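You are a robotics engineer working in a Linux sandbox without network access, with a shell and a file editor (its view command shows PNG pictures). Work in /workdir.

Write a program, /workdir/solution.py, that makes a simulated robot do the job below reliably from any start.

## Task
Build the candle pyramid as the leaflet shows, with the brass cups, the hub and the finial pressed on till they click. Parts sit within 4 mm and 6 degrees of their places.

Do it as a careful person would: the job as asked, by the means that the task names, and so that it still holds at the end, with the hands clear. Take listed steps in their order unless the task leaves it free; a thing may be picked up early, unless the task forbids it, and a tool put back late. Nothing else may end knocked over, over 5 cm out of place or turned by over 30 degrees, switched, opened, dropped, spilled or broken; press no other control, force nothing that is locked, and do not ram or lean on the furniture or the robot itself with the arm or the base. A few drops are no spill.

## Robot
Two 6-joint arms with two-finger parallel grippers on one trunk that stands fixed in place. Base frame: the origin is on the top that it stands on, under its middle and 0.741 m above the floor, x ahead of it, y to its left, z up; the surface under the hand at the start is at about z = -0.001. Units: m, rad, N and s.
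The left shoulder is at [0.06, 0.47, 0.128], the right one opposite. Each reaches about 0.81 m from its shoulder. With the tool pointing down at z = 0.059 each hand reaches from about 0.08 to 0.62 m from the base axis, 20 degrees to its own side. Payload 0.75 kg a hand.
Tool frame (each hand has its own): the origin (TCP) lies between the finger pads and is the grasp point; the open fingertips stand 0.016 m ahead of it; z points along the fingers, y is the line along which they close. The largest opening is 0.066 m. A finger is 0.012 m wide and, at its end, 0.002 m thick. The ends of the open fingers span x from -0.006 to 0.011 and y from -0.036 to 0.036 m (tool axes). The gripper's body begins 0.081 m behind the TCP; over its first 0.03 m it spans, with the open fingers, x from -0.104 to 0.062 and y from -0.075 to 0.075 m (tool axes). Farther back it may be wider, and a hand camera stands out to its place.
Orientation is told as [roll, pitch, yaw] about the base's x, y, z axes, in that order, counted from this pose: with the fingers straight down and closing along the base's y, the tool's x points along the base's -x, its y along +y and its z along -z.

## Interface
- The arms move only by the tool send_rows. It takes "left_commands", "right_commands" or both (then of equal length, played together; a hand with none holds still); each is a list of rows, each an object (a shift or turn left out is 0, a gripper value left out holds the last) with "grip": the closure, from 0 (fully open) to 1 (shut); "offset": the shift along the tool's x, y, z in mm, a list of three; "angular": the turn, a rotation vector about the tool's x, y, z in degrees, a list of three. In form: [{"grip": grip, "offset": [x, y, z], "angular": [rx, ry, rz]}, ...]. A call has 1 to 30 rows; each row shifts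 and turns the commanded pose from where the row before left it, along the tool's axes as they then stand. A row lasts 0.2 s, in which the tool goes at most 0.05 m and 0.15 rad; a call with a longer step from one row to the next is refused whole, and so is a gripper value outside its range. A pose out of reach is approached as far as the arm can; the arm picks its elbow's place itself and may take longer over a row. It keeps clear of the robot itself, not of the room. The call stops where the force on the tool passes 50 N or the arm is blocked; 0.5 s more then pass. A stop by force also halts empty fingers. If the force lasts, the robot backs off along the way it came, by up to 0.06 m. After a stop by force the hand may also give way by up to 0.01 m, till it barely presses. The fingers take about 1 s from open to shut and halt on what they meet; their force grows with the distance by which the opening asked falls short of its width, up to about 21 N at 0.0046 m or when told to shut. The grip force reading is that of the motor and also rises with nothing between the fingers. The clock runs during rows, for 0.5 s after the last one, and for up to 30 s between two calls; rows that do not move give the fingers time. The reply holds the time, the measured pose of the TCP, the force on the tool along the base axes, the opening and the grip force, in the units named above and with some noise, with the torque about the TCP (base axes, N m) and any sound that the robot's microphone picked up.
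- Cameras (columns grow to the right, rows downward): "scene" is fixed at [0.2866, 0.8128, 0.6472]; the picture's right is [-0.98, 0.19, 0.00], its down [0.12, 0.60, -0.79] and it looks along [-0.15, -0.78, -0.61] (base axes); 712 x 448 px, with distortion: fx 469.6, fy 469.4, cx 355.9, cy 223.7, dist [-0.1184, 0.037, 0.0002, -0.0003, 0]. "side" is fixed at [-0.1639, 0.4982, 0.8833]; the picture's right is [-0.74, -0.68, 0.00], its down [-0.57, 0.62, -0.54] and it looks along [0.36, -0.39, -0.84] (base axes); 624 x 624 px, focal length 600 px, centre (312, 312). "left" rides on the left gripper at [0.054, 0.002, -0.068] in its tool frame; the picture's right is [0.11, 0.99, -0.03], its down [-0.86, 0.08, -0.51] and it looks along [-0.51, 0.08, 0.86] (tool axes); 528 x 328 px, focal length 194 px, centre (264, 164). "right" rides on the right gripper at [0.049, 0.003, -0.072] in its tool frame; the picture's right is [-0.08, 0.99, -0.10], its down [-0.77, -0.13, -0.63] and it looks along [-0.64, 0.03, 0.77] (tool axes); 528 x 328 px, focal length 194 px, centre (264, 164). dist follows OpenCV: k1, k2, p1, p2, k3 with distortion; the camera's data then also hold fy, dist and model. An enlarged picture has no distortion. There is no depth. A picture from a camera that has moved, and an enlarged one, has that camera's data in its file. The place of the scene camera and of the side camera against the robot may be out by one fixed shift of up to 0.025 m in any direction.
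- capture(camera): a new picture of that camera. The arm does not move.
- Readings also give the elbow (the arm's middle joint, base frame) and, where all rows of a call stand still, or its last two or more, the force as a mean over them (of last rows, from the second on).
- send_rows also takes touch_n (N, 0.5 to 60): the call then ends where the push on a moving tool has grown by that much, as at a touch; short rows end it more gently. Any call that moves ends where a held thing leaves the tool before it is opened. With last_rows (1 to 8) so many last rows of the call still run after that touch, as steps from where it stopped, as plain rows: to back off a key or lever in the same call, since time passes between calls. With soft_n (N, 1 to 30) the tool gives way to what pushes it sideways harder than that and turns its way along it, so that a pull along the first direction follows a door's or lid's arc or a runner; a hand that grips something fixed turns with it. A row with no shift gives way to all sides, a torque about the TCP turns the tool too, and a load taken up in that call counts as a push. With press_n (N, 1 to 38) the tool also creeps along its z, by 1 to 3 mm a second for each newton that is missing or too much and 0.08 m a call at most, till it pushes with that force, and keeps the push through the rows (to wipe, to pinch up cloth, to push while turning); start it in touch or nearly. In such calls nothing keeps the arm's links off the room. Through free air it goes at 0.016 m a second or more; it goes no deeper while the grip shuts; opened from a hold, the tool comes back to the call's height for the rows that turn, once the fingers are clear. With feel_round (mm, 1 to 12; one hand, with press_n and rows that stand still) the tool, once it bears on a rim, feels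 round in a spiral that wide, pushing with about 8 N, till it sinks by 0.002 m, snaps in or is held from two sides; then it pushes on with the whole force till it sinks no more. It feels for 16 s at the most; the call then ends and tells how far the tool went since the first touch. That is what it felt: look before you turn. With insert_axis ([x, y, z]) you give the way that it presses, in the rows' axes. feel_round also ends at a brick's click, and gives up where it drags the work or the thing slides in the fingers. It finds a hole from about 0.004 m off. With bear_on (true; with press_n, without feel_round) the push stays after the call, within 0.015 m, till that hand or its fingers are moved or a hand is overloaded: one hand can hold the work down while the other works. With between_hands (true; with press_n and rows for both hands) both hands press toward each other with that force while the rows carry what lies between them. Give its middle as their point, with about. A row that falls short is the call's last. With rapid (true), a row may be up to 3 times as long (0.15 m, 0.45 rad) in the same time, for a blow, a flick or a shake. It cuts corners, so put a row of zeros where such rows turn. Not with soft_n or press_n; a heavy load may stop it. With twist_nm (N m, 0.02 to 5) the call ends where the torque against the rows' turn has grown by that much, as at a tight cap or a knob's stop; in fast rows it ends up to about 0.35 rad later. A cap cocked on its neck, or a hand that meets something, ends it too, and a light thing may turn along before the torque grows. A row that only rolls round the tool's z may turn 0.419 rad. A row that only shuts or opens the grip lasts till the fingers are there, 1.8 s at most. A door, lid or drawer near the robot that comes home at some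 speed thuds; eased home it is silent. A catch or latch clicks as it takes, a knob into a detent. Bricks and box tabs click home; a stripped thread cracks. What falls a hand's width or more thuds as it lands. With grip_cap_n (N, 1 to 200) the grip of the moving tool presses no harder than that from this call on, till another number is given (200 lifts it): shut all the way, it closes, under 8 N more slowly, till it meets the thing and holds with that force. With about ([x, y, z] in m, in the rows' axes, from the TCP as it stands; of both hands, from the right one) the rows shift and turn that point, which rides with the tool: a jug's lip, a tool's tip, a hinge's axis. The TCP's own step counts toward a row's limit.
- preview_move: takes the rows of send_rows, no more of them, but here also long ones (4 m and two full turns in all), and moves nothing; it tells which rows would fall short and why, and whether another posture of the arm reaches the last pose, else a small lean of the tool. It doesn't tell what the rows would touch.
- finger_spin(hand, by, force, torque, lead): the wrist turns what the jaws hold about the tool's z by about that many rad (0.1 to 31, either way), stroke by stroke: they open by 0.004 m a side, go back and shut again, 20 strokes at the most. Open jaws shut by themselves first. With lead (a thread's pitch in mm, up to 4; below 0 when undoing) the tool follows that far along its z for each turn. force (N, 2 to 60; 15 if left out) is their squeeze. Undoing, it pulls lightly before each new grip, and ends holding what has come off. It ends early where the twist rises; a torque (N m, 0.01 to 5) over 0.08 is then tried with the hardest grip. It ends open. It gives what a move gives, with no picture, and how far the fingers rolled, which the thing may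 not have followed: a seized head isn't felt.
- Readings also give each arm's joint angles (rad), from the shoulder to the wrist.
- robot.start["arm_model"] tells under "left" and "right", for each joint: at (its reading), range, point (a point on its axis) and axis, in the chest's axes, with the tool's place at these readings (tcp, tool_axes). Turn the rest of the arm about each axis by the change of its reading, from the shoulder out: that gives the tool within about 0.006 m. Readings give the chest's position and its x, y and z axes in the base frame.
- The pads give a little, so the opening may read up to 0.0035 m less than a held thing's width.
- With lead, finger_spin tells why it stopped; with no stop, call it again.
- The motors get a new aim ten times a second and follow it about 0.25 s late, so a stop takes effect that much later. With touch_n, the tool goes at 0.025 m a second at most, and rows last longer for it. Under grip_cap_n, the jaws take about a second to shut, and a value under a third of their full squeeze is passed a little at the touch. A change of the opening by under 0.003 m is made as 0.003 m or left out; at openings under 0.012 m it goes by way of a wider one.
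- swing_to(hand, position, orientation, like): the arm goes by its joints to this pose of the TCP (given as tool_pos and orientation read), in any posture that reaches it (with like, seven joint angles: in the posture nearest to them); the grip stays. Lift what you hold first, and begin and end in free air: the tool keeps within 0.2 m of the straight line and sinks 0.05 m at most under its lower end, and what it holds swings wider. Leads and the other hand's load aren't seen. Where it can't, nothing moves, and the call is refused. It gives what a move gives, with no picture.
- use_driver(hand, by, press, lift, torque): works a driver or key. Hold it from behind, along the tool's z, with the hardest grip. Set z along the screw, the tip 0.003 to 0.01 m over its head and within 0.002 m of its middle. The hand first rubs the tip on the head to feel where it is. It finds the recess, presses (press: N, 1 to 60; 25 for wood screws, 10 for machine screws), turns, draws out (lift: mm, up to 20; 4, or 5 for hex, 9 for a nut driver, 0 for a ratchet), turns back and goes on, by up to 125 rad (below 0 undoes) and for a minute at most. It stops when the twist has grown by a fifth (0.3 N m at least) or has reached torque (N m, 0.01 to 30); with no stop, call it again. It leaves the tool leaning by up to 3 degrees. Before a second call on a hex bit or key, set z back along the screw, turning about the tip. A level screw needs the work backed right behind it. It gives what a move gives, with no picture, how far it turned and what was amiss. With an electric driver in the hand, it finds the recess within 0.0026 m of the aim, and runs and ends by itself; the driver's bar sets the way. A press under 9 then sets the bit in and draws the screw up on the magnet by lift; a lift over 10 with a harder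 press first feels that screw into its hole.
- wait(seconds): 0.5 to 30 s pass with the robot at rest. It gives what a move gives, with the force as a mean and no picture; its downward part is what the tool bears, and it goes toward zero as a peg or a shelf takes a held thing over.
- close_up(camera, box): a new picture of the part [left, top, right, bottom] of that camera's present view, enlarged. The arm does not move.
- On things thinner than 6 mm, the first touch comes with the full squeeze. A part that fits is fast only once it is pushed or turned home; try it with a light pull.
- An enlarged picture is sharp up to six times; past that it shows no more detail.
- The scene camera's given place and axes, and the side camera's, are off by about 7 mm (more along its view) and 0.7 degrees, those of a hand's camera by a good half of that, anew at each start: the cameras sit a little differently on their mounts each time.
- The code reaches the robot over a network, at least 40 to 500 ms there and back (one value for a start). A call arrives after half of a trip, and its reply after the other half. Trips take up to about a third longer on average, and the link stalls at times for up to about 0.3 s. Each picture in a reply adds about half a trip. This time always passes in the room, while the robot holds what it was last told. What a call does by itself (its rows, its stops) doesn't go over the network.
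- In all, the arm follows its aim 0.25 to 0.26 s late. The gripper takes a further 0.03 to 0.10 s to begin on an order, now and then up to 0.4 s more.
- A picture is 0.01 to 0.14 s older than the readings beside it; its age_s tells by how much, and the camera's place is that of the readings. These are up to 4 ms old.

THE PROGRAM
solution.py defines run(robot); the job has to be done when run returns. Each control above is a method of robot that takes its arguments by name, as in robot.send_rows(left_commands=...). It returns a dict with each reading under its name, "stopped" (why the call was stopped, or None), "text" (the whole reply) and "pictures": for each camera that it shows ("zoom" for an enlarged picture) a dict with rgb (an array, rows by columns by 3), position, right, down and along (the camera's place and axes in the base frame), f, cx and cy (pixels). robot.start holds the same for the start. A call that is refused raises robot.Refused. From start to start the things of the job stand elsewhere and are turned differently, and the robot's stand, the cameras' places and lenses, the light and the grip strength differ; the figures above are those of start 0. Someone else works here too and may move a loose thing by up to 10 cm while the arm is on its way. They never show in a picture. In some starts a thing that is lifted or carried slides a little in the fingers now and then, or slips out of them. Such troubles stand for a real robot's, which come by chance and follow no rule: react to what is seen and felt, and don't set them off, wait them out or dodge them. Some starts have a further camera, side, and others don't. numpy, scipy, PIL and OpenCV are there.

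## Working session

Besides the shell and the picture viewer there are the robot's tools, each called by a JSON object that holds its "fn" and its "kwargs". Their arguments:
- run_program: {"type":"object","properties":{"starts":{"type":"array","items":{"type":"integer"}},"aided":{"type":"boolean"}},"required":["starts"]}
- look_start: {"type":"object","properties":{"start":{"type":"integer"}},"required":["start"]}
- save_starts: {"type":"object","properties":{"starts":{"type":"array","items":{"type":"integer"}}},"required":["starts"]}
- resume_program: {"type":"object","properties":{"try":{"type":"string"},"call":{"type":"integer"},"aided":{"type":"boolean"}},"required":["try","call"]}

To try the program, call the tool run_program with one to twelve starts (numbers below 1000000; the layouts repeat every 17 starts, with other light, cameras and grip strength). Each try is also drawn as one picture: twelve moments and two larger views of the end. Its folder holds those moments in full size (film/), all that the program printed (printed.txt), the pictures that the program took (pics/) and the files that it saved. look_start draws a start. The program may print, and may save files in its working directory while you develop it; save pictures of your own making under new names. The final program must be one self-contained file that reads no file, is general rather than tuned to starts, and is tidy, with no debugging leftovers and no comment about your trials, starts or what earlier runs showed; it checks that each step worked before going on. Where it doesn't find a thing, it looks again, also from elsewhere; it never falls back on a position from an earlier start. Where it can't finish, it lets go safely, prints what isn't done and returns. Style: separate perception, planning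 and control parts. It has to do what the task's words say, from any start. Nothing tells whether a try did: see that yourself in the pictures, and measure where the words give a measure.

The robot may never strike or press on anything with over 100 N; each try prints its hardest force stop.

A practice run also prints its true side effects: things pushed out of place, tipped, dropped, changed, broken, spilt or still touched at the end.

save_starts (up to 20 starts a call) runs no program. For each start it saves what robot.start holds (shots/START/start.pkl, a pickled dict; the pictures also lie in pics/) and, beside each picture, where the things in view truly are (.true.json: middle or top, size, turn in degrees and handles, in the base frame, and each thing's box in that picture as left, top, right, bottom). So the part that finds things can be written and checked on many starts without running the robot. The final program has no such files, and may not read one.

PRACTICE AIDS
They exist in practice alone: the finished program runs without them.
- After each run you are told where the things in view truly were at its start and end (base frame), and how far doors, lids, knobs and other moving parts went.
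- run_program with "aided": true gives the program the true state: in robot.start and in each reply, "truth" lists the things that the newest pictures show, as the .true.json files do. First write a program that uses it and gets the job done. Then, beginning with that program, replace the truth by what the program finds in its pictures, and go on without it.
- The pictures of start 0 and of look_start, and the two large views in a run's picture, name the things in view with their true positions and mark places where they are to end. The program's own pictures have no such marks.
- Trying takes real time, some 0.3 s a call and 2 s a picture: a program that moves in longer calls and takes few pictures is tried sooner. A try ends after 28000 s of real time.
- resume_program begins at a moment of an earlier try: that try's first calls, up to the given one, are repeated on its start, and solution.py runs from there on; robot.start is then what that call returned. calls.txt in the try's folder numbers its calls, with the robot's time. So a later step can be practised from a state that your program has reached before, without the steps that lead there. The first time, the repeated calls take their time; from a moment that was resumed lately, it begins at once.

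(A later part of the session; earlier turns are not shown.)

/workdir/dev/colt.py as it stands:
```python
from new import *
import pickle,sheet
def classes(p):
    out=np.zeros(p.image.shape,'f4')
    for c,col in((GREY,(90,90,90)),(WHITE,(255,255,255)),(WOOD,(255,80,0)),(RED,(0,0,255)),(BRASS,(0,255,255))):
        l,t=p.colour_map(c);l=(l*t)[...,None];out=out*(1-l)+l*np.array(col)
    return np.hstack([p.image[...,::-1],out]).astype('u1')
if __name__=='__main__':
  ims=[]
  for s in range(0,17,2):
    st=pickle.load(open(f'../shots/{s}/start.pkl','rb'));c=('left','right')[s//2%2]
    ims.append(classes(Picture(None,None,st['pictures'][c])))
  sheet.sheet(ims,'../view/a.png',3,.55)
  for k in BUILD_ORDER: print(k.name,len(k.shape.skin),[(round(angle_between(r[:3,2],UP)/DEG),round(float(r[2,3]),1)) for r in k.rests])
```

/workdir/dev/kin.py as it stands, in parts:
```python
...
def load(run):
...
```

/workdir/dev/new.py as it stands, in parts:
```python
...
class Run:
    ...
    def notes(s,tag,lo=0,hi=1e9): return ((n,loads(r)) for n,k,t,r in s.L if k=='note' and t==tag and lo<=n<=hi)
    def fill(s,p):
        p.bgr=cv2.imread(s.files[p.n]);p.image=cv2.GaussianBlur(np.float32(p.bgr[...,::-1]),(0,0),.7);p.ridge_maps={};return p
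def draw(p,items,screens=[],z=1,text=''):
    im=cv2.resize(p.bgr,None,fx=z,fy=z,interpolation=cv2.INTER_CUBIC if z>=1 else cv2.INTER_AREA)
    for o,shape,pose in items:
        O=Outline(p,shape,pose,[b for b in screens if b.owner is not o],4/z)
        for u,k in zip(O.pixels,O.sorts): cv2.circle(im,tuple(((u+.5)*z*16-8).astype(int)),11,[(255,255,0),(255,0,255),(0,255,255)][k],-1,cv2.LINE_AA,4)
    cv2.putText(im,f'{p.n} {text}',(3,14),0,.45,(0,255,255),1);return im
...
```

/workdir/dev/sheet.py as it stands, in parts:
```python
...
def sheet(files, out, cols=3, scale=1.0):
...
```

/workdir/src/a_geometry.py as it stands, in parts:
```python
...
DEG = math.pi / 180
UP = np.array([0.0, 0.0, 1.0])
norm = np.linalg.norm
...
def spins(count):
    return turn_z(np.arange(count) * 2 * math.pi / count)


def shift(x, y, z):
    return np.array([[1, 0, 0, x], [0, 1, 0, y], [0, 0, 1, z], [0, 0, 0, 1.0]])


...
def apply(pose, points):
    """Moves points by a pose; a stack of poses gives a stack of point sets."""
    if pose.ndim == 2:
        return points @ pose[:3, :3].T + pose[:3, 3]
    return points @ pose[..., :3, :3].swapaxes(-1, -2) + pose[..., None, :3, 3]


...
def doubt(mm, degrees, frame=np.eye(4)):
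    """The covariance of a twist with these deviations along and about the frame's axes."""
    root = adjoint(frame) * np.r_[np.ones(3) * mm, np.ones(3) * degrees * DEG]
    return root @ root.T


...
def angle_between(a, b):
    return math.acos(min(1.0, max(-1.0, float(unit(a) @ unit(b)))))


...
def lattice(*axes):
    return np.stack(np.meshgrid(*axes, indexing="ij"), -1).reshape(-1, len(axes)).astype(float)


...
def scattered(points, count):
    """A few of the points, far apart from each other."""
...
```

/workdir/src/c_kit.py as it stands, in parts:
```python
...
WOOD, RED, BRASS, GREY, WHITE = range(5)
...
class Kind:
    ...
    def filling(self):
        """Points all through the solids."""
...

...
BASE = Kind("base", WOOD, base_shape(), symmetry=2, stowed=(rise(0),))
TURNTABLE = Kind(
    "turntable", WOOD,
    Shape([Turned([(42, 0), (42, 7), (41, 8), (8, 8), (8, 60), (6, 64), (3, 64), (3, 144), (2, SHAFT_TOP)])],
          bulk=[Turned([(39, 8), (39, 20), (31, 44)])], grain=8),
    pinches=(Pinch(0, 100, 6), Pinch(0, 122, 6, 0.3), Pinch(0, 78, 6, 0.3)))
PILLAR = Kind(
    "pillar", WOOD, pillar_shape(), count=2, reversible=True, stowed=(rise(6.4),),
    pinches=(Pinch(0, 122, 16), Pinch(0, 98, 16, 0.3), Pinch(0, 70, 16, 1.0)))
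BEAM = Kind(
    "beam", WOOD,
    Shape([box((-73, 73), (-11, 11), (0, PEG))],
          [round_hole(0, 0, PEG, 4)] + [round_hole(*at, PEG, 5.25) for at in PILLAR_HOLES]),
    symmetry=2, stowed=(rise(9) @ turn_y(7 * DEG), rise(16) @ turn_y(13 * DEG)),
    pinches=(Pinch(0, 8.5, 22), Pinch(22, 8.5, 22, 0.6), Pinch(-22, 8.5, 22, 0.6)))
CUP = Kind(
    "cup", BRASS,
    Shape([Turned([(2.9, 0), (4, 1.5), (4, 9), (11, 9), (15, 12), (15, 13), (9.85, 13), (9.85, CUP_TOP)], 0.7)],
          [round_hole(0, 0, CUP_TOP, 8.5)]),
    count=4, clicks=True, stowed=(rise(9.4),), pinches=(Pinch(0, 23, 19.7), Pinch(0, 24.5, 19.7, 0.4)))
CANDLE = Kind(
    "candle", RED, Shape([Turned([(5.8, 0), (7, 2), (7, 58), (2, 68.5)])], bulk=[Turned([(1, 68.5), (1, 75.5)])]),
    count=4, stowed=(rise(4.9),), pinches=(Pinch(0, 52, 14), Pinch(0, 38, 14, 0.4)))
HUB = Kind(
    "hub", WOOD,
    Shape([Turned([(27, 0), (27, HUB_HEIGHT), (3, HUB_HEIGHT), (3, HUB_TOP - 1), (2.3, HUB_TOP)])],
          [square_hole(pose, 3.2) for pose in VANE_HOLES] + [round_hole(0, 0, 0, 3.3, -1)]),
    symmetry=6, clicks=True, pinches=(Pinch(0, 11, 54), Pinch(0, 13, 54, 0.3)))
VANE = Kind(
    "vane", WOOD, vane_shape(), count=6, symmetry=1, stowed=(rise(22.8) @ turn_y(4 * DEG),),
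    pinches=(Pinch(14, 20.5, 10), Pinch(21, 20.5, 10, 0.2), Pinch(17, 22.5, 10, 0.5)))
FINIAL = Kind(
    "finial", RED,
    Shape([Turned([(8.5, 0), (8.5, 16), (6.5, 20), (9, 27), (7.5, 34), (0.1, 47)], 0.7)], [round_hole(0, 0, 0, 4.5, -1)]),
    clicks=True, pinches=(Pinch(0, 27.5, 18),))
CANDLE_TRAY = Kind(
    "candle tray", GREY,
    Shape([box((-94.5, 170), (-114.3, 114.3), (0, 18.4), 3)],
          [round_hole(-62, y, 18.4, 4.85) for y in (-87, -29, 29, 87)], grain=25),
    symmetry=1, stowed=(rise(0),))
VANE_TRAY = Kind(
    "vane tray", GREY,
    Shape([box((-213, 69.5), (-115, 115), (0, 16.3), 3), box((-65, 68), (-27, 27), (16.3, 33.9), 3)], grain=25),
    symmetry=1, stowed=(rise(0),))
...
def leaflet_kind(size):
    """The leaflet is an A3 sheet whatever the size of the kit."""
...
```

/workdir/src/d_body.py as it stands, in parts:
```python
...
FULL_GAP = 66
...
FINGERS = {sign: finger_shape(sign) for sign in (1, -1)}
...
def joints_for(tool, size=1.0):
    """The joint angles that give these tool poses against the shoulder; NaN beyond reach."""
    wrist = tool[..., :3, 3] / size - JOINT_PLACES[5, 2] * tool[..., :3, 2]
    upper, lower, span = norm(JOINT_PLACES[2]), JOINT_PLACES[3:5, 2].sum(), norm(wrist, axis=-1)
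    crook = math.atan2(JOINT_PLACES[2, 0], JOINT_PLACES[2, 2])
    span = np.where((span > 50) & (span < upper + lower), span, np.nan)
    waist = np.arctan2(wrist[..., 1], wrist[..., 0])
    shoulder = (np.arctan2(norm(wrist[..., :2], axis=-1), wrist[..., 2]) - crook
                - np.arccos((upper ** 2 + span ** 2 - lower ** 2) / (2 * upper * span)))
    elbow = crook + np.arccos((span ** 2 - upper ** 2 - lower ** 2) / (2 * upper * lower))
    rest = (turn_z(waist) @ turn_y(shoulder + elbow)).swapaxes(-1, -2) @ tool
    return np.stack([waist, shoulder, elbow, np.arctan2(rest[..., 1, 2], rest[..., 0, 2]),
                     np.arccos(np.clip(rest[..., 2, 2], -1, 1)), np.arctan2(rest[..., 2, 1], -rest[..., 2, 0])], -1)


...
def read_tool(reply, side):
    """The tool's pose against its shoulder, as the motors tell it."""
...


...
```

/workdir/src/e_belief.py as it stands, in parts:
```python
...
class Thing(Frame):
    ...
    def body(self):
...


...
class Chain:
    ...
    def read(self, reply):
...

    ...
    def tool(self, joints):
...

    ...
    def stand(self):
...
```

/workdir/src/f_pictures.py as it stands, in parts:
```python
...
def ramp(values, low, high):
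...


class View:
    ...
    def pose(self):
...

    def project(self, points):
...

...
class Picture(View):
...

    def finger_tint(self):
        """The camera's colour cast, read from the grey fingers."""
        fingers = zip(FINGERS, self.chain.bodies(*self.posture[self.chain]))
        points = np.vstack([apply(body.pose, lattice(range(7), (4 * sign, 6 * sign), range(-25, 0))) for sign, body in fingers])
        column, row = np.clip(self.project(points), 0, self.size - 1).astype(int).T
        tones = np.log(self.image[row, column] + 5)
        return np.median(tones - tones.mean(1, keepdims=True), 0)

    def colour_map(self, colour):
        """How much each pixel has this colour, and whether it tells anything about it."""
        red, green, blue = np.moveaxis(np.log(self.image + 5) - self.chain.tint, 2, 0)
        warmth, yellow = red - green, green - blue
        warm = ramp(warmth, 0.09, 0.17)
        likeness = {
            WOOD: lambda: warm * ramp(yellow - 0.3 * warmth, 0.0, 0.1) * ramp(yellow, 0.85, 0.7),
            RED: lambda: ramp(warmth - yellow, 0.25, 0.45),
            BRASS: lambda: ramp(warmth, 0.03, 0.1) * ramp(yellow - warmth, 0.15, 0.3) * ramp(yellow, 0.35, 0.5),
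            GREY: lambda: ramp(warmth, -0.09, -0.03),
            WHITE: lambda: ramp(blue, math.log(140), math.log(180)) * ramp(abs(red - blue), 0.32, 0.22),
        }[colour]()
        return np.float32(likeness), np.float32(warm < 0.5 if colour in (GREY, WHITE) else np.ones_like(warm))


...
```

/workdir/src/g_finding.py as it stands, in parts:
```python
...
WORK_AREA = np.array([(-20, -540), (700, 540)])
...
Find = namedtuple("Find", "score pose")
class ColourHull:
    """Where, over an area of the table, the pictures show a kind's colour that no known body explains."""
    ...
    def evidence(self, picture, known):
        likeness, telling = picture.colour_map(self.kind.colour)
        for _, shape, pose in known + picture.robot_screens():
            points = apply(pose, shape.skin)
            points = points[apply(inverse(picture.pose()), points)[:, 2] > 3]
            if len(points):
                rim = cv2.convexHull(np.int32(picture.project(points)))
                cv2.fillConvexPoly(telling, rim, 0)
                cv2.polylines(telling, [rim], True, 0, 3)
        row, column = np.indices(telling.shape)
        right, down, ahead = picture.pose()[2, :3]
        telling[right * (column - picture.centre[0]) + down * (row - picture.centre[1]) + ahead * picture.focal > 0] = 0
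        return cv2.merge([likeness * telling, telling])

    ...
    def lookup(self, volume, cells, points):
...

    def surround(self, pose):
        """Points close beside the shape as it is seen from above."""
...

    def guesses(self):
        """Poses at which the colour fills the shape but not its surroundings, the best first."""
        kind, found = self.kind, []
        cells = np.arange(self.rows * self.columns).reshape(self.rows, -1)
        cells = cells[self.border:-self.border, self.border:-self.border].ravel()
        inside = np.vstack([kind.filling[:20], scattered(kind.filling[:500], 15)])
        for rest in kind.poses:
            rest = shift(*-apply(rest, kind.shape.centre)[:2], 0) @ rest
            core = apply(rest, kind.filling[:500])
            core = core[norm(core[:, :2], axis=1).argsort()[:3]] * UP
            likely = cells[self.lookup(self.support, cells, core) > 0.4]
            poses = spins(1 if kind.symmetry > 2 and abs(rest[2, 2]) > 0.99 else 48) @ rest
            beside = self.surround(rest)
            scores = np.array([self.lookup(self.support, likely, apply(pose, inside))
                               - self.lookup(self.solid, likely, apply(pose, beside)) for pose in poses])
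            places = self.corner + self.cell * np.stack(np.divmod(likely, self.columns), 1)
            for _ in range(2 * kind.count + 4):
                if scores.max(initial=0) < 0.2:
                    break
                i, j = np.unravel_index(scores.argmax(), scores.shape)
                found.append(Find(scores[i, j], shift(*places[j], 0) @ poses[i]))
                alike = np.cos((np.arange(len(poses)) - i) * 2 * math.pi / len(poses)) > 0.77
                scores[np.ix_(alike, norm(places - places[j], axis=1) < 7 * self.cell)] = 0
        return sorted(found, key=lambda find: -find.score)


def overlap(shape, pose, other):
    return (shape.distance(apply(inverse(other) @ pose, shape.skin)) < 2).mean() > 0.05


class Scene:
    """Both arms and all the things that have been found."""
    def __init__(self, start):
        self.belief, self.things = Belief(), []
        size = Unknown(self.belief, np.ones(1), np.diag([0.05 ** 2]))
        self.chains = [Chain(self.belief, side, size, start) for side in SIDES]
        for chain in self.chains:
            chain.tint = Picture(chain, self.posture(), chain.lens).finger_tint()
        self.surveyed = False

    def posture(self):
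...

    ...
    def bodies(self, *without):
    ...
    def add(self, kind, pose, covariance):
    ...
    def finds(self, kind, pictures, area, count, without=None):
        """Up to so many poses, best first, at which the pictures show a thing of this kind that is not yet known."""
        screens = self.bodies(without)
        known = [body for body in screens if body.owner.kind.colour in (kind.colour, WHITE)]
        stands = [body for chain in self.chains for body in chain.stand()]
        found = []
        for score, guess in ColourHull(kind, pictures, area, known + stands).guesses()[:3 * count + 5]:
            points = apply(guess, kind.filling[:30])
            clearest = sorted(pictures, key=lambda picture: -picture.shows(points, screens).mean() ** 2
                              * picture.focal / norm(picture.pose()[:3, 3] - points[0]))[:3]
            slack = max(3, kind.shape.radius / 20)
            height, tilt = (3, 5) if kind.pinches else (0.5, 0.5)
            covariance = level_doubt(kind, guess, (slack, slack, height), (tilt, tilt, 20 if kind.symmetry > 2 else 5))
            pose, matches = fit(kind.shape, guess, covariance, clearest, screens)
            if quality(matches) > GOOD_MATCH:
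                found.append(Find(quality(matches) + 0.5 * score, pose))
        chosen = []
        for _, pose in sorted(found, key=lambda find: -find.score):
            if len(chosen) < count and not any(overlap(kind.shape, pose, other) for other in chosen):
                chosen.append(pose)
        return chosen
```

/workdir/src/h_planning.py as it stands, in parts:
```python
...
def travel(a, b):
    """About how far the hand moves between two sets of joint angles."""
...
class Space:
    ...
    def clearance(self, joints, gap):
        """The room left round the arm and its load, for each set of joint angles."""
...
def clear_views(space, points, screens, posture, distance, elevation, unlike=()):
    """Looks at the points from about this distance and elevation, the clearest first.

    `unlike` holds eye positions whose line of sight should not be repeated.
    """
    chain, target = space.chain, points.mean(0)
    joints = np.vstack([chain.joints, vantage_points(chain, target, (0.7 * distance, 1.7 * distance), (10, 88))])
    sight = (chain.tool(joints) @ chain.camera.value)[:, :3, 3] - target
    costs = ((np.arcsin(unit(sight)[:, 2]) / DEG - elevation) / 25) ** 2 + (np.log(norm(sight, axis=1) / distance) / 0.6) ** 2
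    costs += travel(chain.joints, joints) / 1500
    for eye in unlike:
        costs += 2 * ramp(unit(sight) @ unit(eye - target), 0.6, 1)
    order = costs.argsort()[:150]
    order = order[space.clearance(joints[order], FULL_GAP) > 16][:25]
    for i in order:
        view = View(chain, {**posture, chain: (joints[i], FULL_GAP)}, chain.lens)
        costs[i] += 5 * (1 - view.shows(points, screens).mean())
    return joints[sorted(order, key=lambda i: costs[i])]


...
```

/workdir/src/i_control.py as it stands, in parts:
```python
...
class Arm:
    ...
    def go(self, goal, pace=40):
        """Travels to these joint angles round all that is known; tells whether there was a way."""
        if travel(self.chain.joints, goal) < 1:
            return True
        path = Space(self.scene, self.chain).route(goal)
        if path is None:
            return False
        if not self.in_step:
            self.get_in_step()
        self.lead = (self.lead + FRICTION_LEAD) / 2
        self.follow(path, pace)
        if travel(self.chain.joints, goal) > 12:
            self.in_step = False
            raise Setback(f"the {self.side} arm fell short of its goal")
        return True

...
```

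View /workdir/start0/pics/000_side.png

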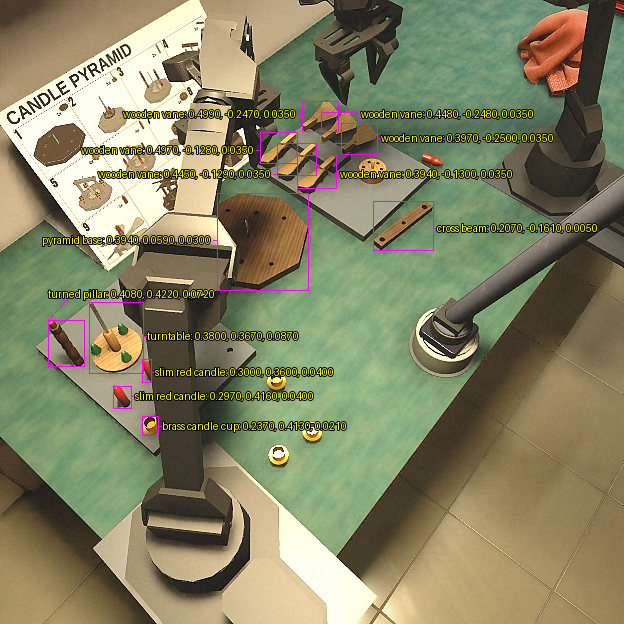

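View /workdir/start0/pics/000_scene.png

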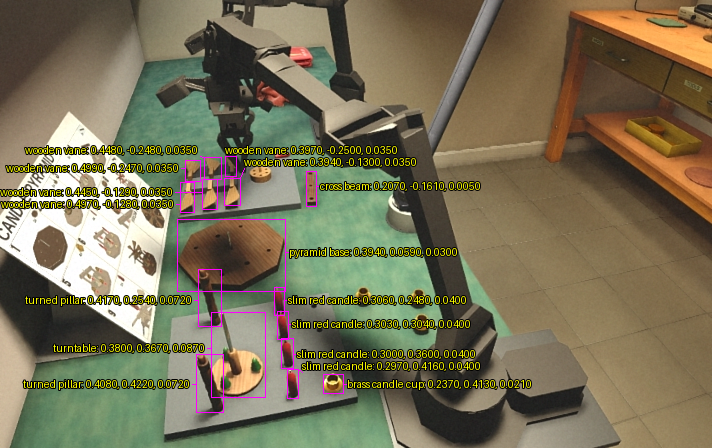

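```bash
cd /workdir && ls runs/013_start22 runs/013_start22/pics | head -60; cat runs/013_start22/debug.txt | tail -20; cat start0/pics/000_scene.true.json 2>/dev/null | head -c 3000; ls start0/pics shots/0 shots/0/pics; cat dev/sheet.py
```

```text
runs/013_start22:
calls.txt
debug.txt
film
film.png
log.pkl
pics
printed.txt
solution.py

runs/013_start22/pics:
000_left.json
000_left.png
000_right.json
000_right.png
000_scene.json
000_scene.png
000_side.json
000_side.png
009_zoom.json
009_zoom.png
014_zoom.json
014_zoom.png
019_zoom.json
019_zoom.png
024_zoom.json
024_zoom.png
025_zoom.json
025_zoom.png
029_zoom.json
029_zoom.png
033_zoom.json
033_zoom.png
037_zoom.json
037_zoom.png
040_zoom.json
040_zoom.png
046_zoom.json
046_zoom.png
049_zoom.json
049_zoom.png
053_zoom.json
053_zoom.png
057_zoom.json
057_zoom.png
063_zoom.json
063_zoom.png
067_zoom.json
067_zoom.png
069_zoom.json
069_zoom.png
076_zoom.json
076_zoom.png
080_zoom.json
080_zoom.png
083_zoom.json
083_zoom.png
088_zoom.json
088_zoom.png
092_zoom.json
   see base [36] q=0.93 moved [ 0.1  0.1 -0. ] tilt 0.0 turn 0.0
   see base [39] q=0.84 moved [-0.  -0.1 -0. ] tilt 0.0 turn 0.1
   see base [43] q=0.83 moved [0.1 0.  0. ] tilt 0.0 turn 0.0
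   see base [46] q=0.75 moved [-0.  0.  0.] tilt 0.0 turn 0.0
   see base [48] q=0.92 moved [0. 0. 0.] tilt 0.0 turn 0.0
   see base [53] q=0.84 moved [ 0.2 -1.5  0. ] tilt 0.0 turn 0.1
   see base [56] q=0.92 moved [-3.3  3.7  0. ] tilt 0.0 turn 0.3
   see base [59] q=0.93 moved [-0.2  0.8  0. ] tilt 0.0 turn 0.0
   see base [63] q=0.94 moved [ 0.5 -0.9 -0. ] tilt 0.0 turn 0.1
   see base [66] q=0.95 moved [ 0.7 -0.8 -0. ] tilt 0.0 turn 0.1
   see base [68] q=0.92 moved [-0. -0. -0.] tilt 0.0 turn 0.0
   see base [71] q=0.93 moved [-0.1 -0.  -0. ] tilt 0.0 turn 0.0
   see base [74] q=0.88 moved [ 0.1 -0.1 -0. ] tilt 0.0 turn 0.0
   see base [77] q=0.93 moved [ 0. -0.  0.] tilt 0.0 turn 0.0
   see base [80] q=0.93 moved [ 0.1 -0.   0. ] tilt 0.0 turn 0.0
   see base [83] q=0.86 moved [ 0. -0. -0.] tilt 0.0 turn 0.0
 k 1.0563154887680668 base [298.01  52.6   -0.  ] -87.67544866567631
  left [ 0.52 -0.52 -0.42  0.06 -0.07  0.03] [  2.7    1.28  -2.61 -11.96  -2.23  -7.95] [-5.1   1.58  4.69 -0.3  -0.33 -0.18]
  right [-0.15  0.29  0.46 -0.28  0.11  0.  ] [ 0.33  1.15 -7.1  -2.68  3.94 25.59] [-1.76 -1.48  1.02  0.13  0.2   0.22]
calls 117 cpu 5
shots/0:
pics
start.pkl

shots/0/pics:
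000_left.json
000_left.png
000_left.true.json
000_right.json
000_right.png
000_right.true.json
000_scene.json
000_scene.png
000_scene.true.json
000_side.json
000_side.png
000_side.true.json

start0/pics:
000_left.json
000_left.png
000_right.json
000_right.png
000_scene.json
000_scene.png
000_side.json
000_side.png
import sys, cv2, numpy as np
def sheet(files, out, cols=3, scale=1.0):
    ims=[cv2.imread(f) if isinstance(f,str) else f for f in files]
    ims=[cv2.resize(i,None,fx=scale,fy=scale,interpolation=cv2.INTER_AREA if scale<1 else cv2.INTER_CUBIC) for i in ims]
    h=max(i.shape[0] for i in ims); w=max(i.shape[1] for i in ims)
    rows=(len(ims)+cols-1)//cols
    S=np.zeros((rows*h,cols*w,3),np.uint8)
    for k,i in enumerate(ims):
        S[k//cols*h:k//cols*h+i.shape[0],k%cols*w:k%cols*w+i.shape[1]]=i
        if isinstance(files[k],str):
            cv2.putText(S,files[k][-28:],(k%cols*w+3,k//cols*h+12),0,0.4,(0,255,255),1)
    cv2.imwrite(out,S)
if __name__=='__main__':
    sheet(sys.argv[4:],sys.argv[1],int(sys.argv[2]),float(sys.argv[3]))
```

```bash
cd /workdir && python - <<'E'
import re
def sub(f,a,b):
    s=open(f).read(); assert s.count(a)==1,(f,a,s.count(a)); open(f,'w').write(s.replace(a,b))
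sub('src/g_finding.py','''(3, 5) if kind.pinches else (0.5, 0.5)''','''(20, 4) if kind is BASE else (3, 5) if kind.pinches else (0.5, 0.5)''')
sub('src/h_planning.py','''    order = costs.argsort()[:150]
    order = order[space.clearance(joints[order], FULL_GAP) > 16][:25]
    for i in order:
''','''    batches = np.array_split(costs.argsort(), len(costs) // 60 + 1)
    free = (i for batch in batches for i in batch[space.clearance(joints[batch], FULL_GAP) > 16])
    order = list(itertools.islice(free, 25))
    for i in order:
''')
sub('src/d_body.py','''    span = np.where((span > 50) & (span < upper + lower), span, np.nan)
''','''    span = np.where((norm(wrist[..., :2], axis=-1) > 110) & (span < upper + lower), span, np.nan)
''')
sub('src/i_control.py','''        if travel(self.chain.joints, goal) > 12:
''','''        if norm((self.chain.pose() - self.chain.tool(goal))[:3, 3]) > 12:
''')
sub('src/f_pictures.py','''    def finger_tint(self):
        """The camera's colour cast, read from the grey fingers."""
''','''    def colour_cast(self):
        """The camera's tint, read from the grey fingers and from the whitest part of the picture."""
''')
sub('src/f_pictures.py','''        tones = np.log(self.image[row, column] + 5)
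        return np.median(tones - tones.mean(1, keepdims=True), 0)
''','''        pixels = self.image[self.image.max(2) < 250]
        grey, white = (np.median(np.log(sample + 5), 0) for sample in
                       (self.image[row, column], pixels[pixels[:, 2] >= np.percentile(pixels[:, 2], 97)]))
        cast = 0.3 * grey + 0.7 * white
        return cast - cast.mean()
''')
sub('src/g_finding.py','finger_tint()','colour_cast()')
sub('src/f_pictures.py','ramp(warmth, 0.09, 0.17)','ramp(warmth, 0.07, 0.14)')
sub('src/f_pictures.py','ramp(warmth, -0.09, -0.03)','ramp(warmth, -0.15, -0.08)')
E
cat > dev/sub.py <<'E'
def sub(f,a,b):
    f='/workdir/'+f; s=open(f).read(); assert s.count(a)==1,(f,a,s.count(a)); open(f,'w').write(s.replace(a,b))
E
python - <<'E'
import sys; sys.path.insert(0,'/workdir/dev')
from new import *
for s in range(17):
    st=pickle.load(open(f'/workdir/shots/{s}/start.pkl','rb'))
    S=Scene(st); out=[]
    for c in S.chains:
        p=Picture(c,S.posture(),c.lens)
        fingers = zip(FINGERS, c.bodies(*p.posture[c]))
        points = np.vstack([apply(body.pose, lattice(range(7), (4 * sign, 6 * sign), range(-25, 0))) for sign, body in fingers])
        column, row = np.clip(p.project(points), 0, p.size - 1).astype(int).T
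        g=np.median(np.log(p.image[row,column]+5),0);g-=g.mean()
        out.append((c.tint*100).round()); out.append((g*100).round())
    print(s,*out)
E
```

```text
0 [ 3.  4. -7.] [ 3.  5. -7.] [ 4.  1. -6.] [ 1.  1. -2.]
1 [ 9. -0. -8.] [ 7.  0. -8.] [ 4. -1. -3.] [ 0. -1.  1.]
2 [ 5. -1. -4.] [ 5. -3. -2.] [ 4. -0. -4.] [ 2. -1. -1.]
3 [ 1. -2.  1.] [-1. -2.  3.] [11. -2. -9.] [ 9. -2. -6.]
4 [ 3.  2. -5.] [ 3.  1. -4.] [-0.  4. -4.] [-2.  4. -2.]
5 [ 8. -3. -5.] [ 7. -3. -4.] [ 2.  3. -5.] [-1.  3. -2.]
6 [ 2.  1. -3.] [-2.  0.  2.] [ 3.  1. -4.] [-0.  1. -0.]
7 [ 2.  5. -7.] [ 0.  4. -5.] [ 1. -0. -1.] [-1.  1.  1.]
8 [ 2.  1. -3.] [-0.  1. -0.] [ 2. -2. -1.] [-1. -0.  1.]
9 [10. -2. -7.] [ 7. -2. -5.] [ 3.  0. -3.] [-3.  0.  2.]
10 [ 8. -1. -7.] [ 5. -1. -4.] [ 12.  -1. -11.] [ 7. -0. -6.]
11 [ 5.  2. -7.] [ 6.  1. -7.] [ 2.  0. -2.] [-2.  1.  1.]
12 [ 5. -3. -2.] [ 4. -4.  0.] [ 9. -3. -6.] [ 7. -3. -4.]
13 [ 3.  1. -4.] [ 1.  1. -2.] [ 8.  1. -9.] [ 7.  0. -7.]
14 [ 4.  4. -8.] [ 3.  3. -6.] [ 4.  4. -8.] [ 4.  3. -7.]
15 [ 12.  -1. -12.] [11. -2. -9.] [ 3.  1. -4.] [-0.  1. -1.]
16 [ 7. -4. -3.] [ 5. -5. -1.] [ 6. -2. -4.] [ 2. -2.  0.]
```

```bash
cd /workdir && cat > dev/sv.py <<'E'
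from new import *
import time
def survey(name,verbose=True):
    R=Run(name);n,(L,P)=next(R.notes('overview'))
    S=L.scene
    st=R.L[0][3]
    for c in S.chains:
        lens=dict(st['pictures'][c.side]);lens['rgb']=cv2.imread(R.dir+f'/pics/000_{c.side}.png')[...,::-1]
        post={x:(joints_for(read_tool(st,x.side)),66.) for x in S.chains}
        c.tint=Picture(c,post,lens).colour_cast()
    for p in P:R.fill(p)
    return R,L,S,P
if __name__=='__main__':
  for name in sys.argv[1:]:
    R,L,S,P=survey(name)
    for kind in (leaflet_kind(S.chains[0].size),CANDLE_TRAY,VANE_TRAY,TURNTABLE,VANE,PILLAR,BEAM,HUB,CANDLE,FINIAL,CUP):
        t=time.time()
        r=S.finds(kind,P,WORK_AREA,kind.count)
        for pose in r:S.add(kind,pose,doubt(1,1))
        print(name,kind.name,len(r),'/',kind.count,[(*apply(p, kind.shape.centre).round().astype(int).tolist(), round(angle_between(p[:3, 2], UP) / DEG)) for p in r],'%.1fs'%(time.time()-t))
    B=S.bodies()
    sheet([draw(p,B,B) for p in P],f'/workdir/view/sv_{name}.png',3,1)
E
cd dev && python sv.py 013_start22
```

```text
013_start22 leaflet 1 / 1 [(552, 58, 124, 30)] 0.5s
013_start22 candle tray 1 / 1 [(307, 279, 8, 0)] 0.6s
013_start22 vane tray 1 / 1 [(321, -190, 17, 0)] 0.5s
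013_start22 turntable 1 / 1 [(356, 309, 89, 0)] 1.0s
013_start22 vane 6 / 6 [(448, -247, 36, 3), (343, -251, 36, 2), (396, -249, 36, 3), (444, -123, 36, 3), (391, -125, 36, 4), (338, -127, 36, 4)] 2.6s
013_start22 pillar 1 / 2 [(237, -113, 27, 90)] 1.1s
013_start22 beam 0 / 1 [] 0.9s
013_start22 hub 1 / 1 [(279, -240, 34, 1)] 0.9s
013_start22 candle 4 / 4 [(273, 191, 40, 0), (270, 249, 40, 1), (268, 307, 41, 1), (266, 364, 41, 0)] 1.0s
013_start22 finial 1 / 1 [(160, -270, 9, 89)] 0.6s
013_start22 cup 2 / 4 [(57, 204, 12, 4), (119, 287, 15, 118)] 0.9s
```

View /workdir/view/sv_013_start22.png

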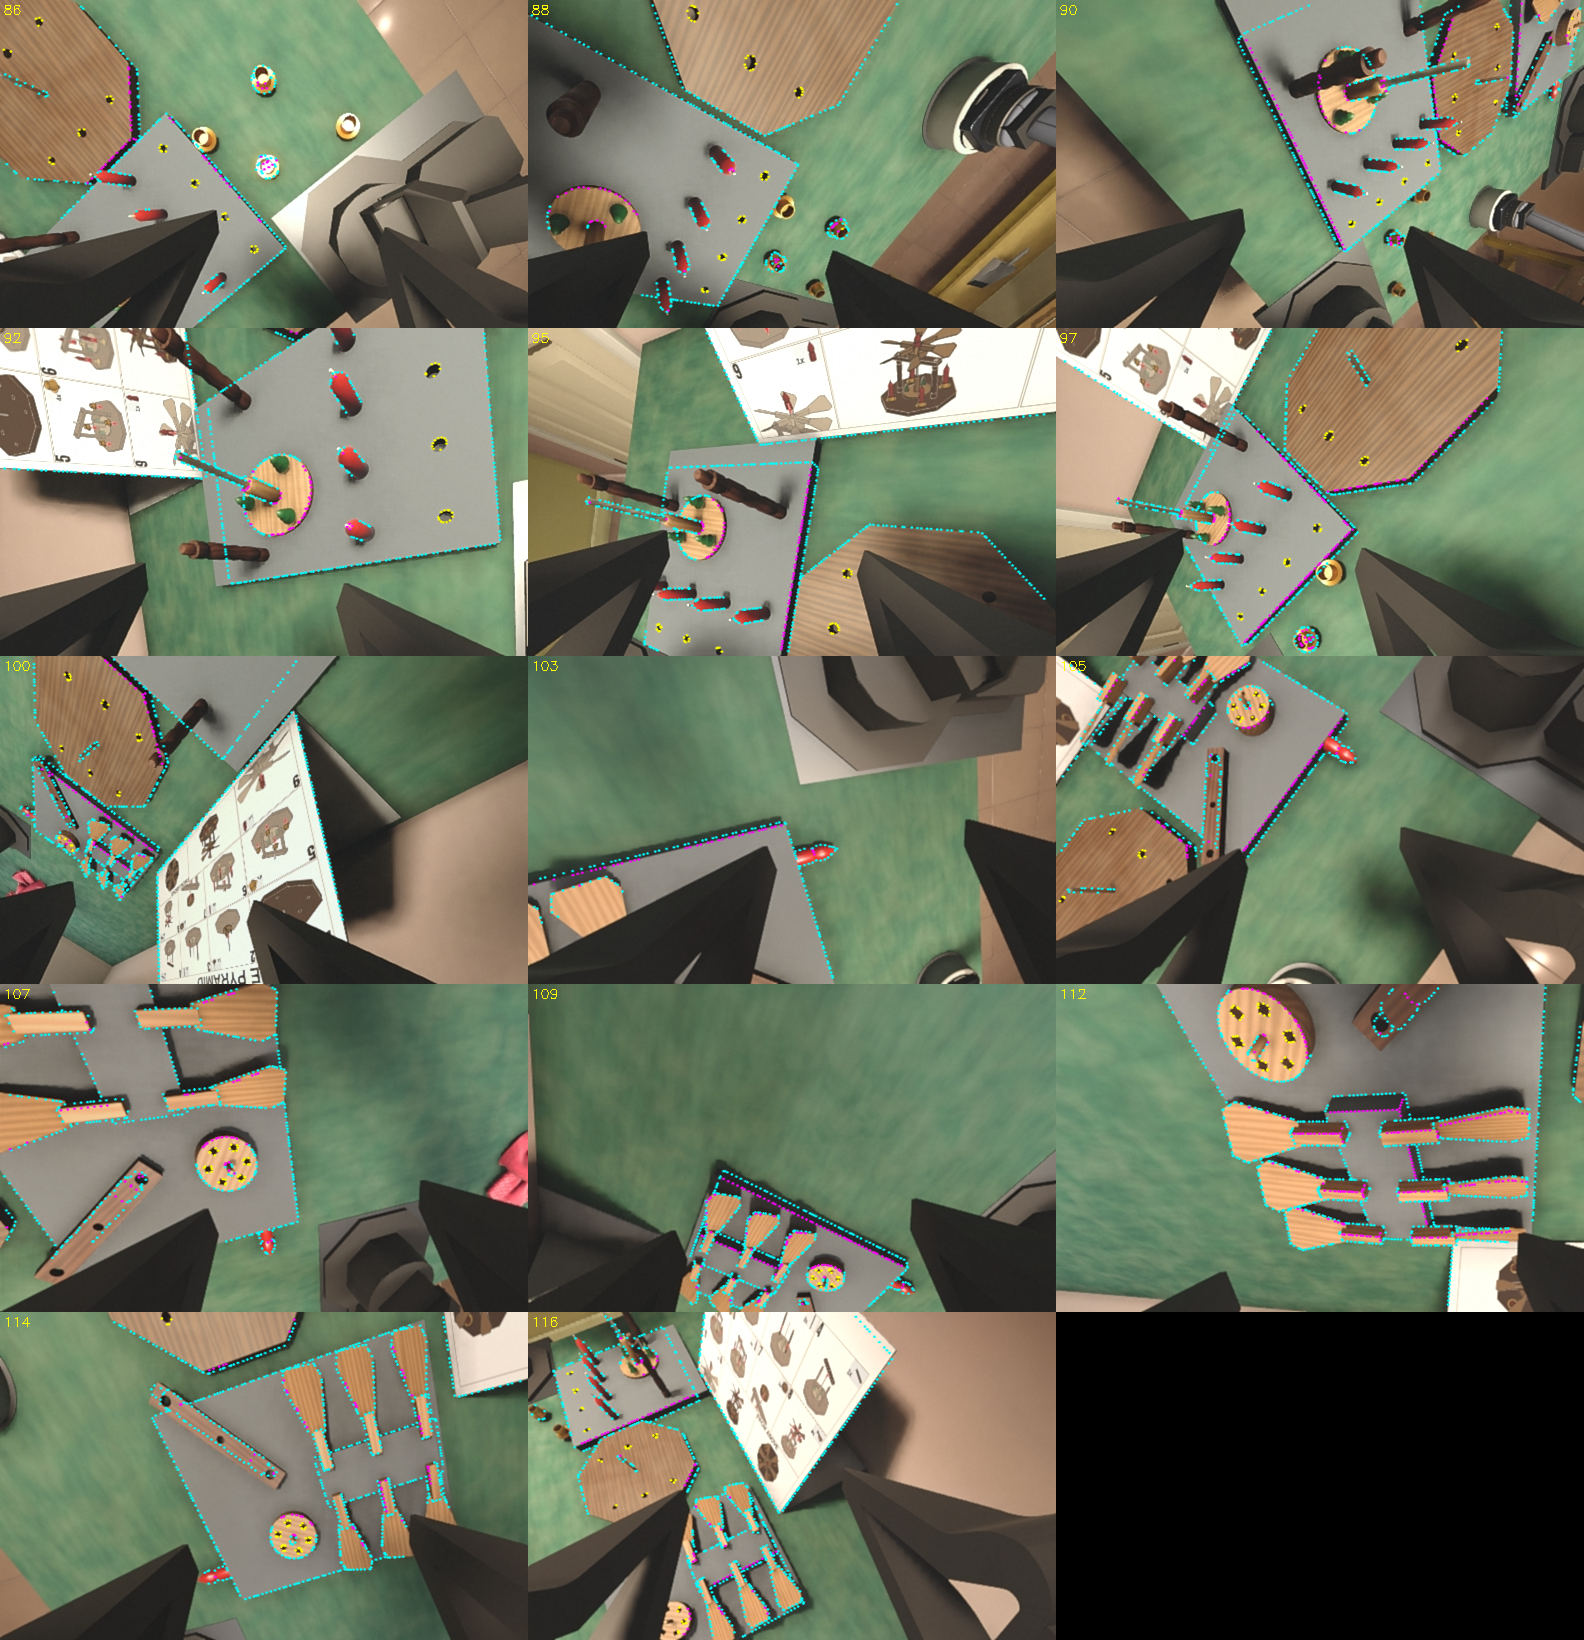

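```bash
cd /workdir/dev && cat > t.py <<'E'
from sv import *
from colt import classes
from sheet import sheet
R,L,S,P=survey('013_start22')
sheet([classes(P[i]) for i in (0,1,3,4)],'../view/a.png',1,1)
for kind in (leaflet_kind(S.chains[0].size),CANDLE_TRAY,VANE_TRAY,TURNTABLE,VANE):
    for pose in S.finds(kind,P,WORK_AREA,kind.count):S.add(kind,pose,doubt(1,1))
for kind in (PILLAR,CUP):
    screens=S.bodies();known = [body for body in screens if body.owner.kind.colour in (kind.colour, WHITE)]
    stands = [body for chain in S.chains for body in chain.stand()]
    for sc,p in ColourHull(kind,P,WORK_AREA,known+stands).guesses()[:17]:
        print(kind.name,round(float(sc),2),apply(p, kind.shape.centre).round(), round(angle_between(p[:3, 2], UP) / DEG))
E
python t.py
```

```text
pillar 0.67 [ 228. -103.   26.] 90
pillar 0.66 [ 231. -108.   26.] 90
pillar 0.65 [ 242. -125.   26.] 90
pillar 0.65 [ 239. -120.   26.] 90
pillar 0.61 [214. -89.  26.] 90
pillar 0.6 [ 256. -142.   26.] 90
pillar 0.58 [ 253. -136.   26.] 90
pillar 0.54 [ 272. -248.    8.] 90
pillar 0.53 [ 270. -231.    8.] 90
pillar 0.52 [217. -89.  26.] 90
pillar 0.52 [ 267. -223.    8.] 90
pillar 0.5 [ 300. -231.   76.] 0
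pillar 0.48 [ 272. -234.    8.] 90
pillar 0.48 [ 272. -253.    8.] 90
pillar 0.47 [ 272. -242.    8.] 90
pillar 0.45 [ 275. -273.    8.] 90
pillar 0.45 [ 270. -273.    8.] 90
cup 0.61 [ 62. 212.  14.] 111
cup 0.59 [ 60. 210.  12.] 45
cup 0.58 [ 60. 215.  12.] 45
cup 0.56 [ 55. 212.  12.] 45
cup 0.55 [ 52. 210.  14.] 111
cup 0.55 [ 60. 215.  14.] 111
cup 0.54 [ 55. 210.  14.] 180
cup 0.53 [ 65. 222.  29.] 45
cup 0.53 [ 65. 220.  29.] 45
cup 0.53 [120. 288.  14.] 111
cup 0.52 [120. 282.  14.] 0
cup 0.52 [ 60. 215.  12.] 45
cup 0.52 [ 58. 208.  12.] 45
cup 0.52 [ 58. 215.  14.] 0
cup 0.52 [118. 285.  14.] 111
cup 0.52 [ 58. 210.  12.] 45
cup 0.52 [ 55. 212.  14.] 111
```

View /workdir/view/a.png

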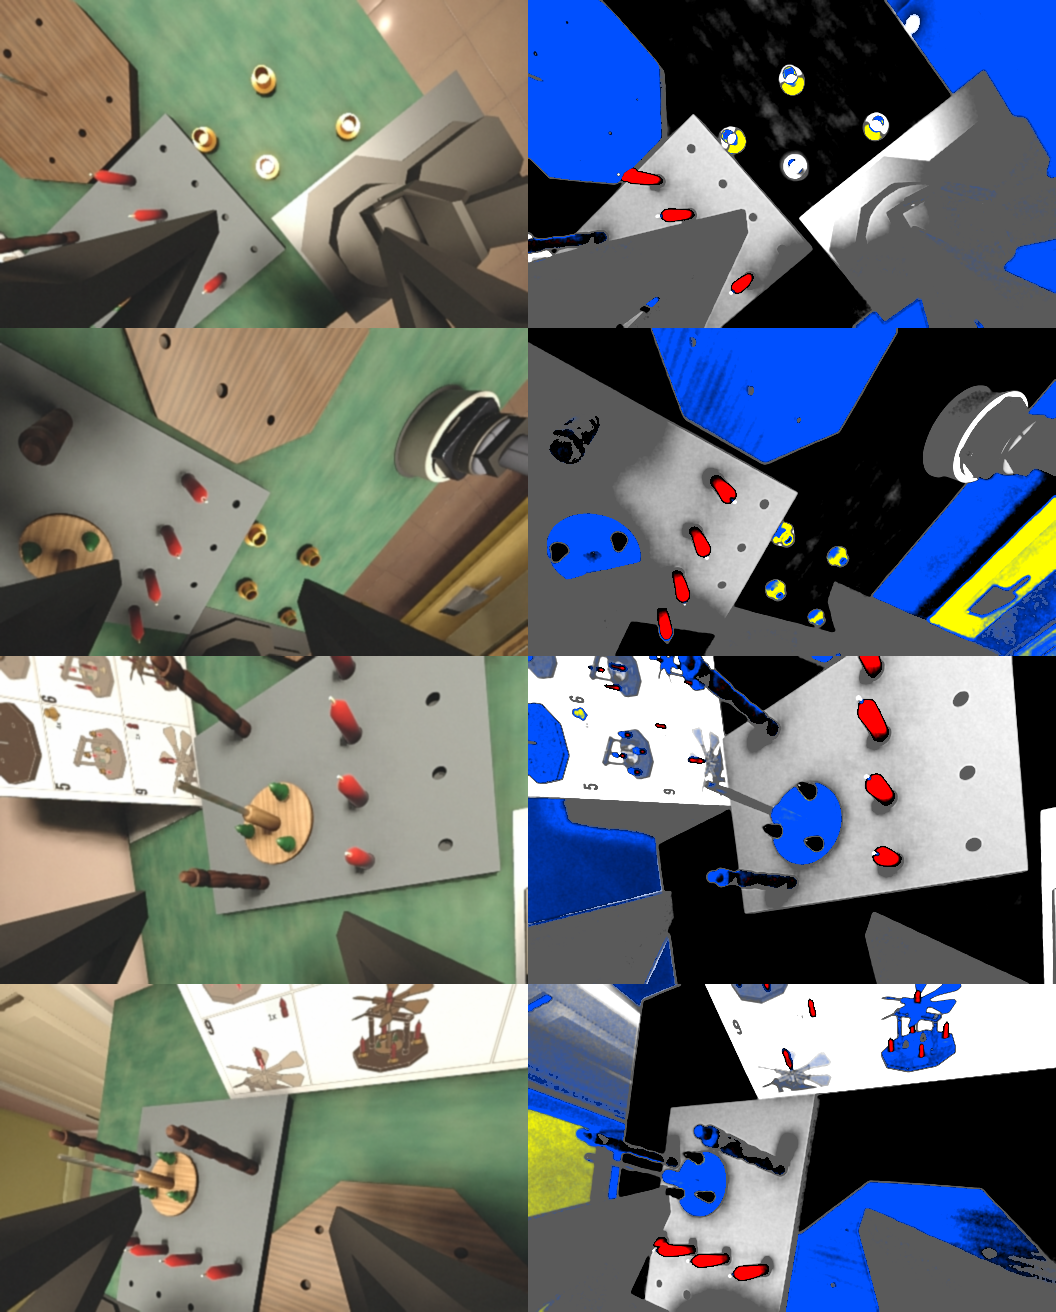

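```bash
cd /workdir/dev && python - <<'E'
from sub import sub
s=open('../src/g_finding.py').read()
a=s.index('    def guesses(self):');b=s.index('def overlap(')
s=s[:a]+'''    def scores(self, rest):
        """How well the colour fills the shape but not its surroundings, for its turns and likely places."""
        kind = self.kind
        rest = shift(*-apply(rest, kind.shape.centre)[:2], 0) @ rest
        core = apply(rest, kind.filling[:500])
        core = core[norm(core[:, :2], axis=1).argsort()[:3]] * UP
        cells = np.arange(self.rows * self.columns).reshape(self.rows, -1)
        cells = cells[self.border:-self.border, self.border:-self.border].ravel()
        cells = cells[self.lookup(self.support, cells, core) > 0.4]
        poses = spins(1 if kind.symmetry > 2 and abs(rest[2, 2]) > 0.99 else 48) @ rest
        inside, beside = np.vstack([kind.filling[:20], scattered(kind.filling[:500], 15)]), self.surround(rest)
        scores = np.array([self.lookup(self.support, cells, apply(pose, inside))
                           - self.lookup(self.solid, cells, apply(pose, beside)) for pose in poses])
        return scores, poses, self.corner + self.cell * np.stack(np.divmod(cells, self.columns), 1)

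    def guesses(self, count):
        """The likeliest poses at each of so many separate places."""
        tables = [self.scores(rest) for rest in self.kind.poses]
        for _ in range(count):
            scores, _, places = max(tables, key=lambda table: table[0].max(initial=0))
            best = scores.max(initial=0)
            if best < 0.15:
                return
            middle = places[scores.max(0).argmax()]
            for scores, poses, places in tables:
                near = norm(places - middle, axis=1) < max(20, 0.6 * self.kind.shape.radius)
                here, scores[:, near] = scores * near, 0
                for _ in range(3):
                    if here.max(initial=0) > 0.65 * best:
                        i, j = np.unravel_index(here.argmax(), here.shape)
                        yield Find(here[i, j], shift(*places[j], 0) @ poses[i])
                        here[np.cos((np.arange(len(poses)) - i) * 2 * math.pi / len(poses)) > 0.77] = 0


'''+s[b:]
s=s.replace('.guesses()[:3 * count + 5]','.guesses(2 * count + 2)')
open('../src/g_finding.py','w').write(s)
sub('src/f_pictures.py','''warm * ramp(yellow - 0.3 * warmth, 0.0, 0.1) * ramp(yellow, 0.85, 0.7),''','''warm * ramp(warmth - yellow, 0.45, 0.3) * ramp(yellow, 0.85, 0.7),''')
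sub('src/f_pictures.py','''ramp(warmth - yellow, 0.25, 0.45)''','''ramp(warmth - yellow, 0.3, 0.5)''')
sub('src/f_pictures.py','''        return np.float32(likeness), np.float32(warm < 0.5 if colour in (GREY, WHITE) else np.ones_like(warm))
''','''        if colour == BRASS:
            return likeness, np.maximum(likeness, 1 - 0.75 * np.maximum(warm, red > math.log(225)))
        return likeness, warm < (0.5 if colour in (GREY, WHITE) else 2)
''')
sub('src/g_finding.py','''picture.colour_map(self.kind.colour)''','''map(np.float32, picture.colour_map(self.kind.colour))''')
sub('src/c_kit.py','(-94.5, 170)','(-94.5, 186)')
E
sed -i 's/TURNTABLE,VANE,PILLAR,BEAM,HUB/TURNTABLE,VANE,HUB,BEAM,PILLAR/' sv.py; python sv.py 013_start22 013_start23 013_start24 | cut -c1-200
```

```text
013_start22 leaflet 1 / 1 [(552, 58, 124, 30)] 0.9s
013_start22 candle tray 1 / 1 [(315, 279, 8, 0)] 1.1s
013_start22 vane tray 1 / 1 [(321, -190, 17, 0)] 1.0s
013_start22 turntable 1 / 1 [(356, 309, 89, 0)] 2.2s
013_start22 vane 6 / 6 [(448, -247, 36, 3), (396, -249, 36, 3), (444, -123, 36, 3), (343, -251, 36, 2), (391, -125, 36, 4), (338, -127, 36, 4)] 20.9s
013_start22 hub 1 / 1 [(279, -240, 34, 1)] 3.1s
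013_start22 beam 1 / 1 [(238, -119, 22, 0)] 3.2s
013_start22 pillar 2 / 2 [(381, 369, 74, 0), (388, 195, 74, 0)] 1.6s
013_start22 candle 4 / 4 [(273, 191, 41, 0), (270, 249, 41, 2), (266, 364, 42, 0), (268, 306, 41, 0)] 1.6s
013_start22 finial 1 / 1 [(160, -270, 9, 91)] 0.6s
013_start22 cup 4 / 4 [(120, 288, 12, 4), (57, 204, 12, 4), (162, 211, 13, 1), (6, 313, 13, 5)] 3.8s
013_start23 leaflet 1 / 1 [(595, 90, 129, 30)] 0.9s
013_start23 candle tray 1 / 1 [(307, 321, 9, 1)] 1.0s
013_start23 vane tray 1 / 1 [(389, -190, 17, 0)] 0.8s
013_start23 turntable 1 / 1 [(375, 313, 89, 0)] 1.9s
013_start23 vane 6 / 6 [(422, -246, 36, 3), (445, -113, 35, 3), (393, -125, 36, 3), (525, -222, 36, 3), (474, -234, 36, 3), (496, -101, 36, 3)] 18.2s
013_start23 hub 1 / 1 [(321, -216, 34, 0)] 3.0s
013_start23 beam 1 / 1 [(211, -202, 15, 12)] 4.1s
013_start23 pillar 2 / 2 [(375, 410, 74, 0), (378, 236, 74, 0)] 1.5s
013_start23 candle 4 / 4 [(261, 350, 41, 0), (261, 409, 40, 1), (263, 234, 40, 0), (262, 292, 41, 1)] 1.6s
013_start23 finial 1 / 1 [(190, -294, 8, 87)] 0.8s
013_start23 cup 2 / 4 [(49, 234, 12, 5), (151, 248, 12, 1)] 2.6s
013_start24 leaflet 1 / 1 [(546, -19, 132, 31)] 0.9s
013_start24 candle tray 1 / 1 [(337, 251, 9, 1)] 1.0s
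013_start24 vane tray 1 / 1 [(225, -244, 17, 0)] 0.9s
013_start24 turntable 1 / 1 [(408, 259, 89, 0)] 1.7s
013_start24 vane 6 / 6 [(347, -312, 36, 3), (240, -307, 36, 2), (353, -188, 36, 3), (294, -309, 36, 2), (300, -185, 35, 3), (247, -183, 36, 3)] 22.2s
013_start24 hub 1 / 1 [(145, -287, 35, 0)] 2.8s
013_start24 beam 1 / 1 [(25, -225, 15, 8)] 4.6s
013_start24 pillar 1 / 2 [(422, 325, 75, 0)] 2.0s
013_start24 candle 4 / 4 [(287, 233, 41, 0), (276, 176, 41, 1), (308, 346, 42, 1), (298, 290, 42, 1)] 1.6s
013_start24 finial 1 / 1 [(49, -316, 9, 84)] 0.7s
013_start24 cup 4 / 4 [(82, 199, 13, 2), (132, 328, 14, 3), (167, 221, 10, 46), (248, 358, 20, 5)] 3.9s
```

```bash
cd /workdir/dev && cat > t.py <<'E'
from sv import *
from colt import classes
from sheet import sheet
ims=[]
for name,idx in (('013_start23',(0,1,2,5)),('013_start24',(2,3,4,5))):
    im=cv2.imread(f'../view/sv_{name}.png')
    R,L,S,P=survey(name)
    for i in idx:
        c=classes(P[i]);c[:,:528]=im[i//3*328:i//3*328+328,i%3*528:i%3*528+528];ims.append(c)
sheet(ims,'../view/a.png',2,.8)
E
python t.py
```

```text
(no output)
```

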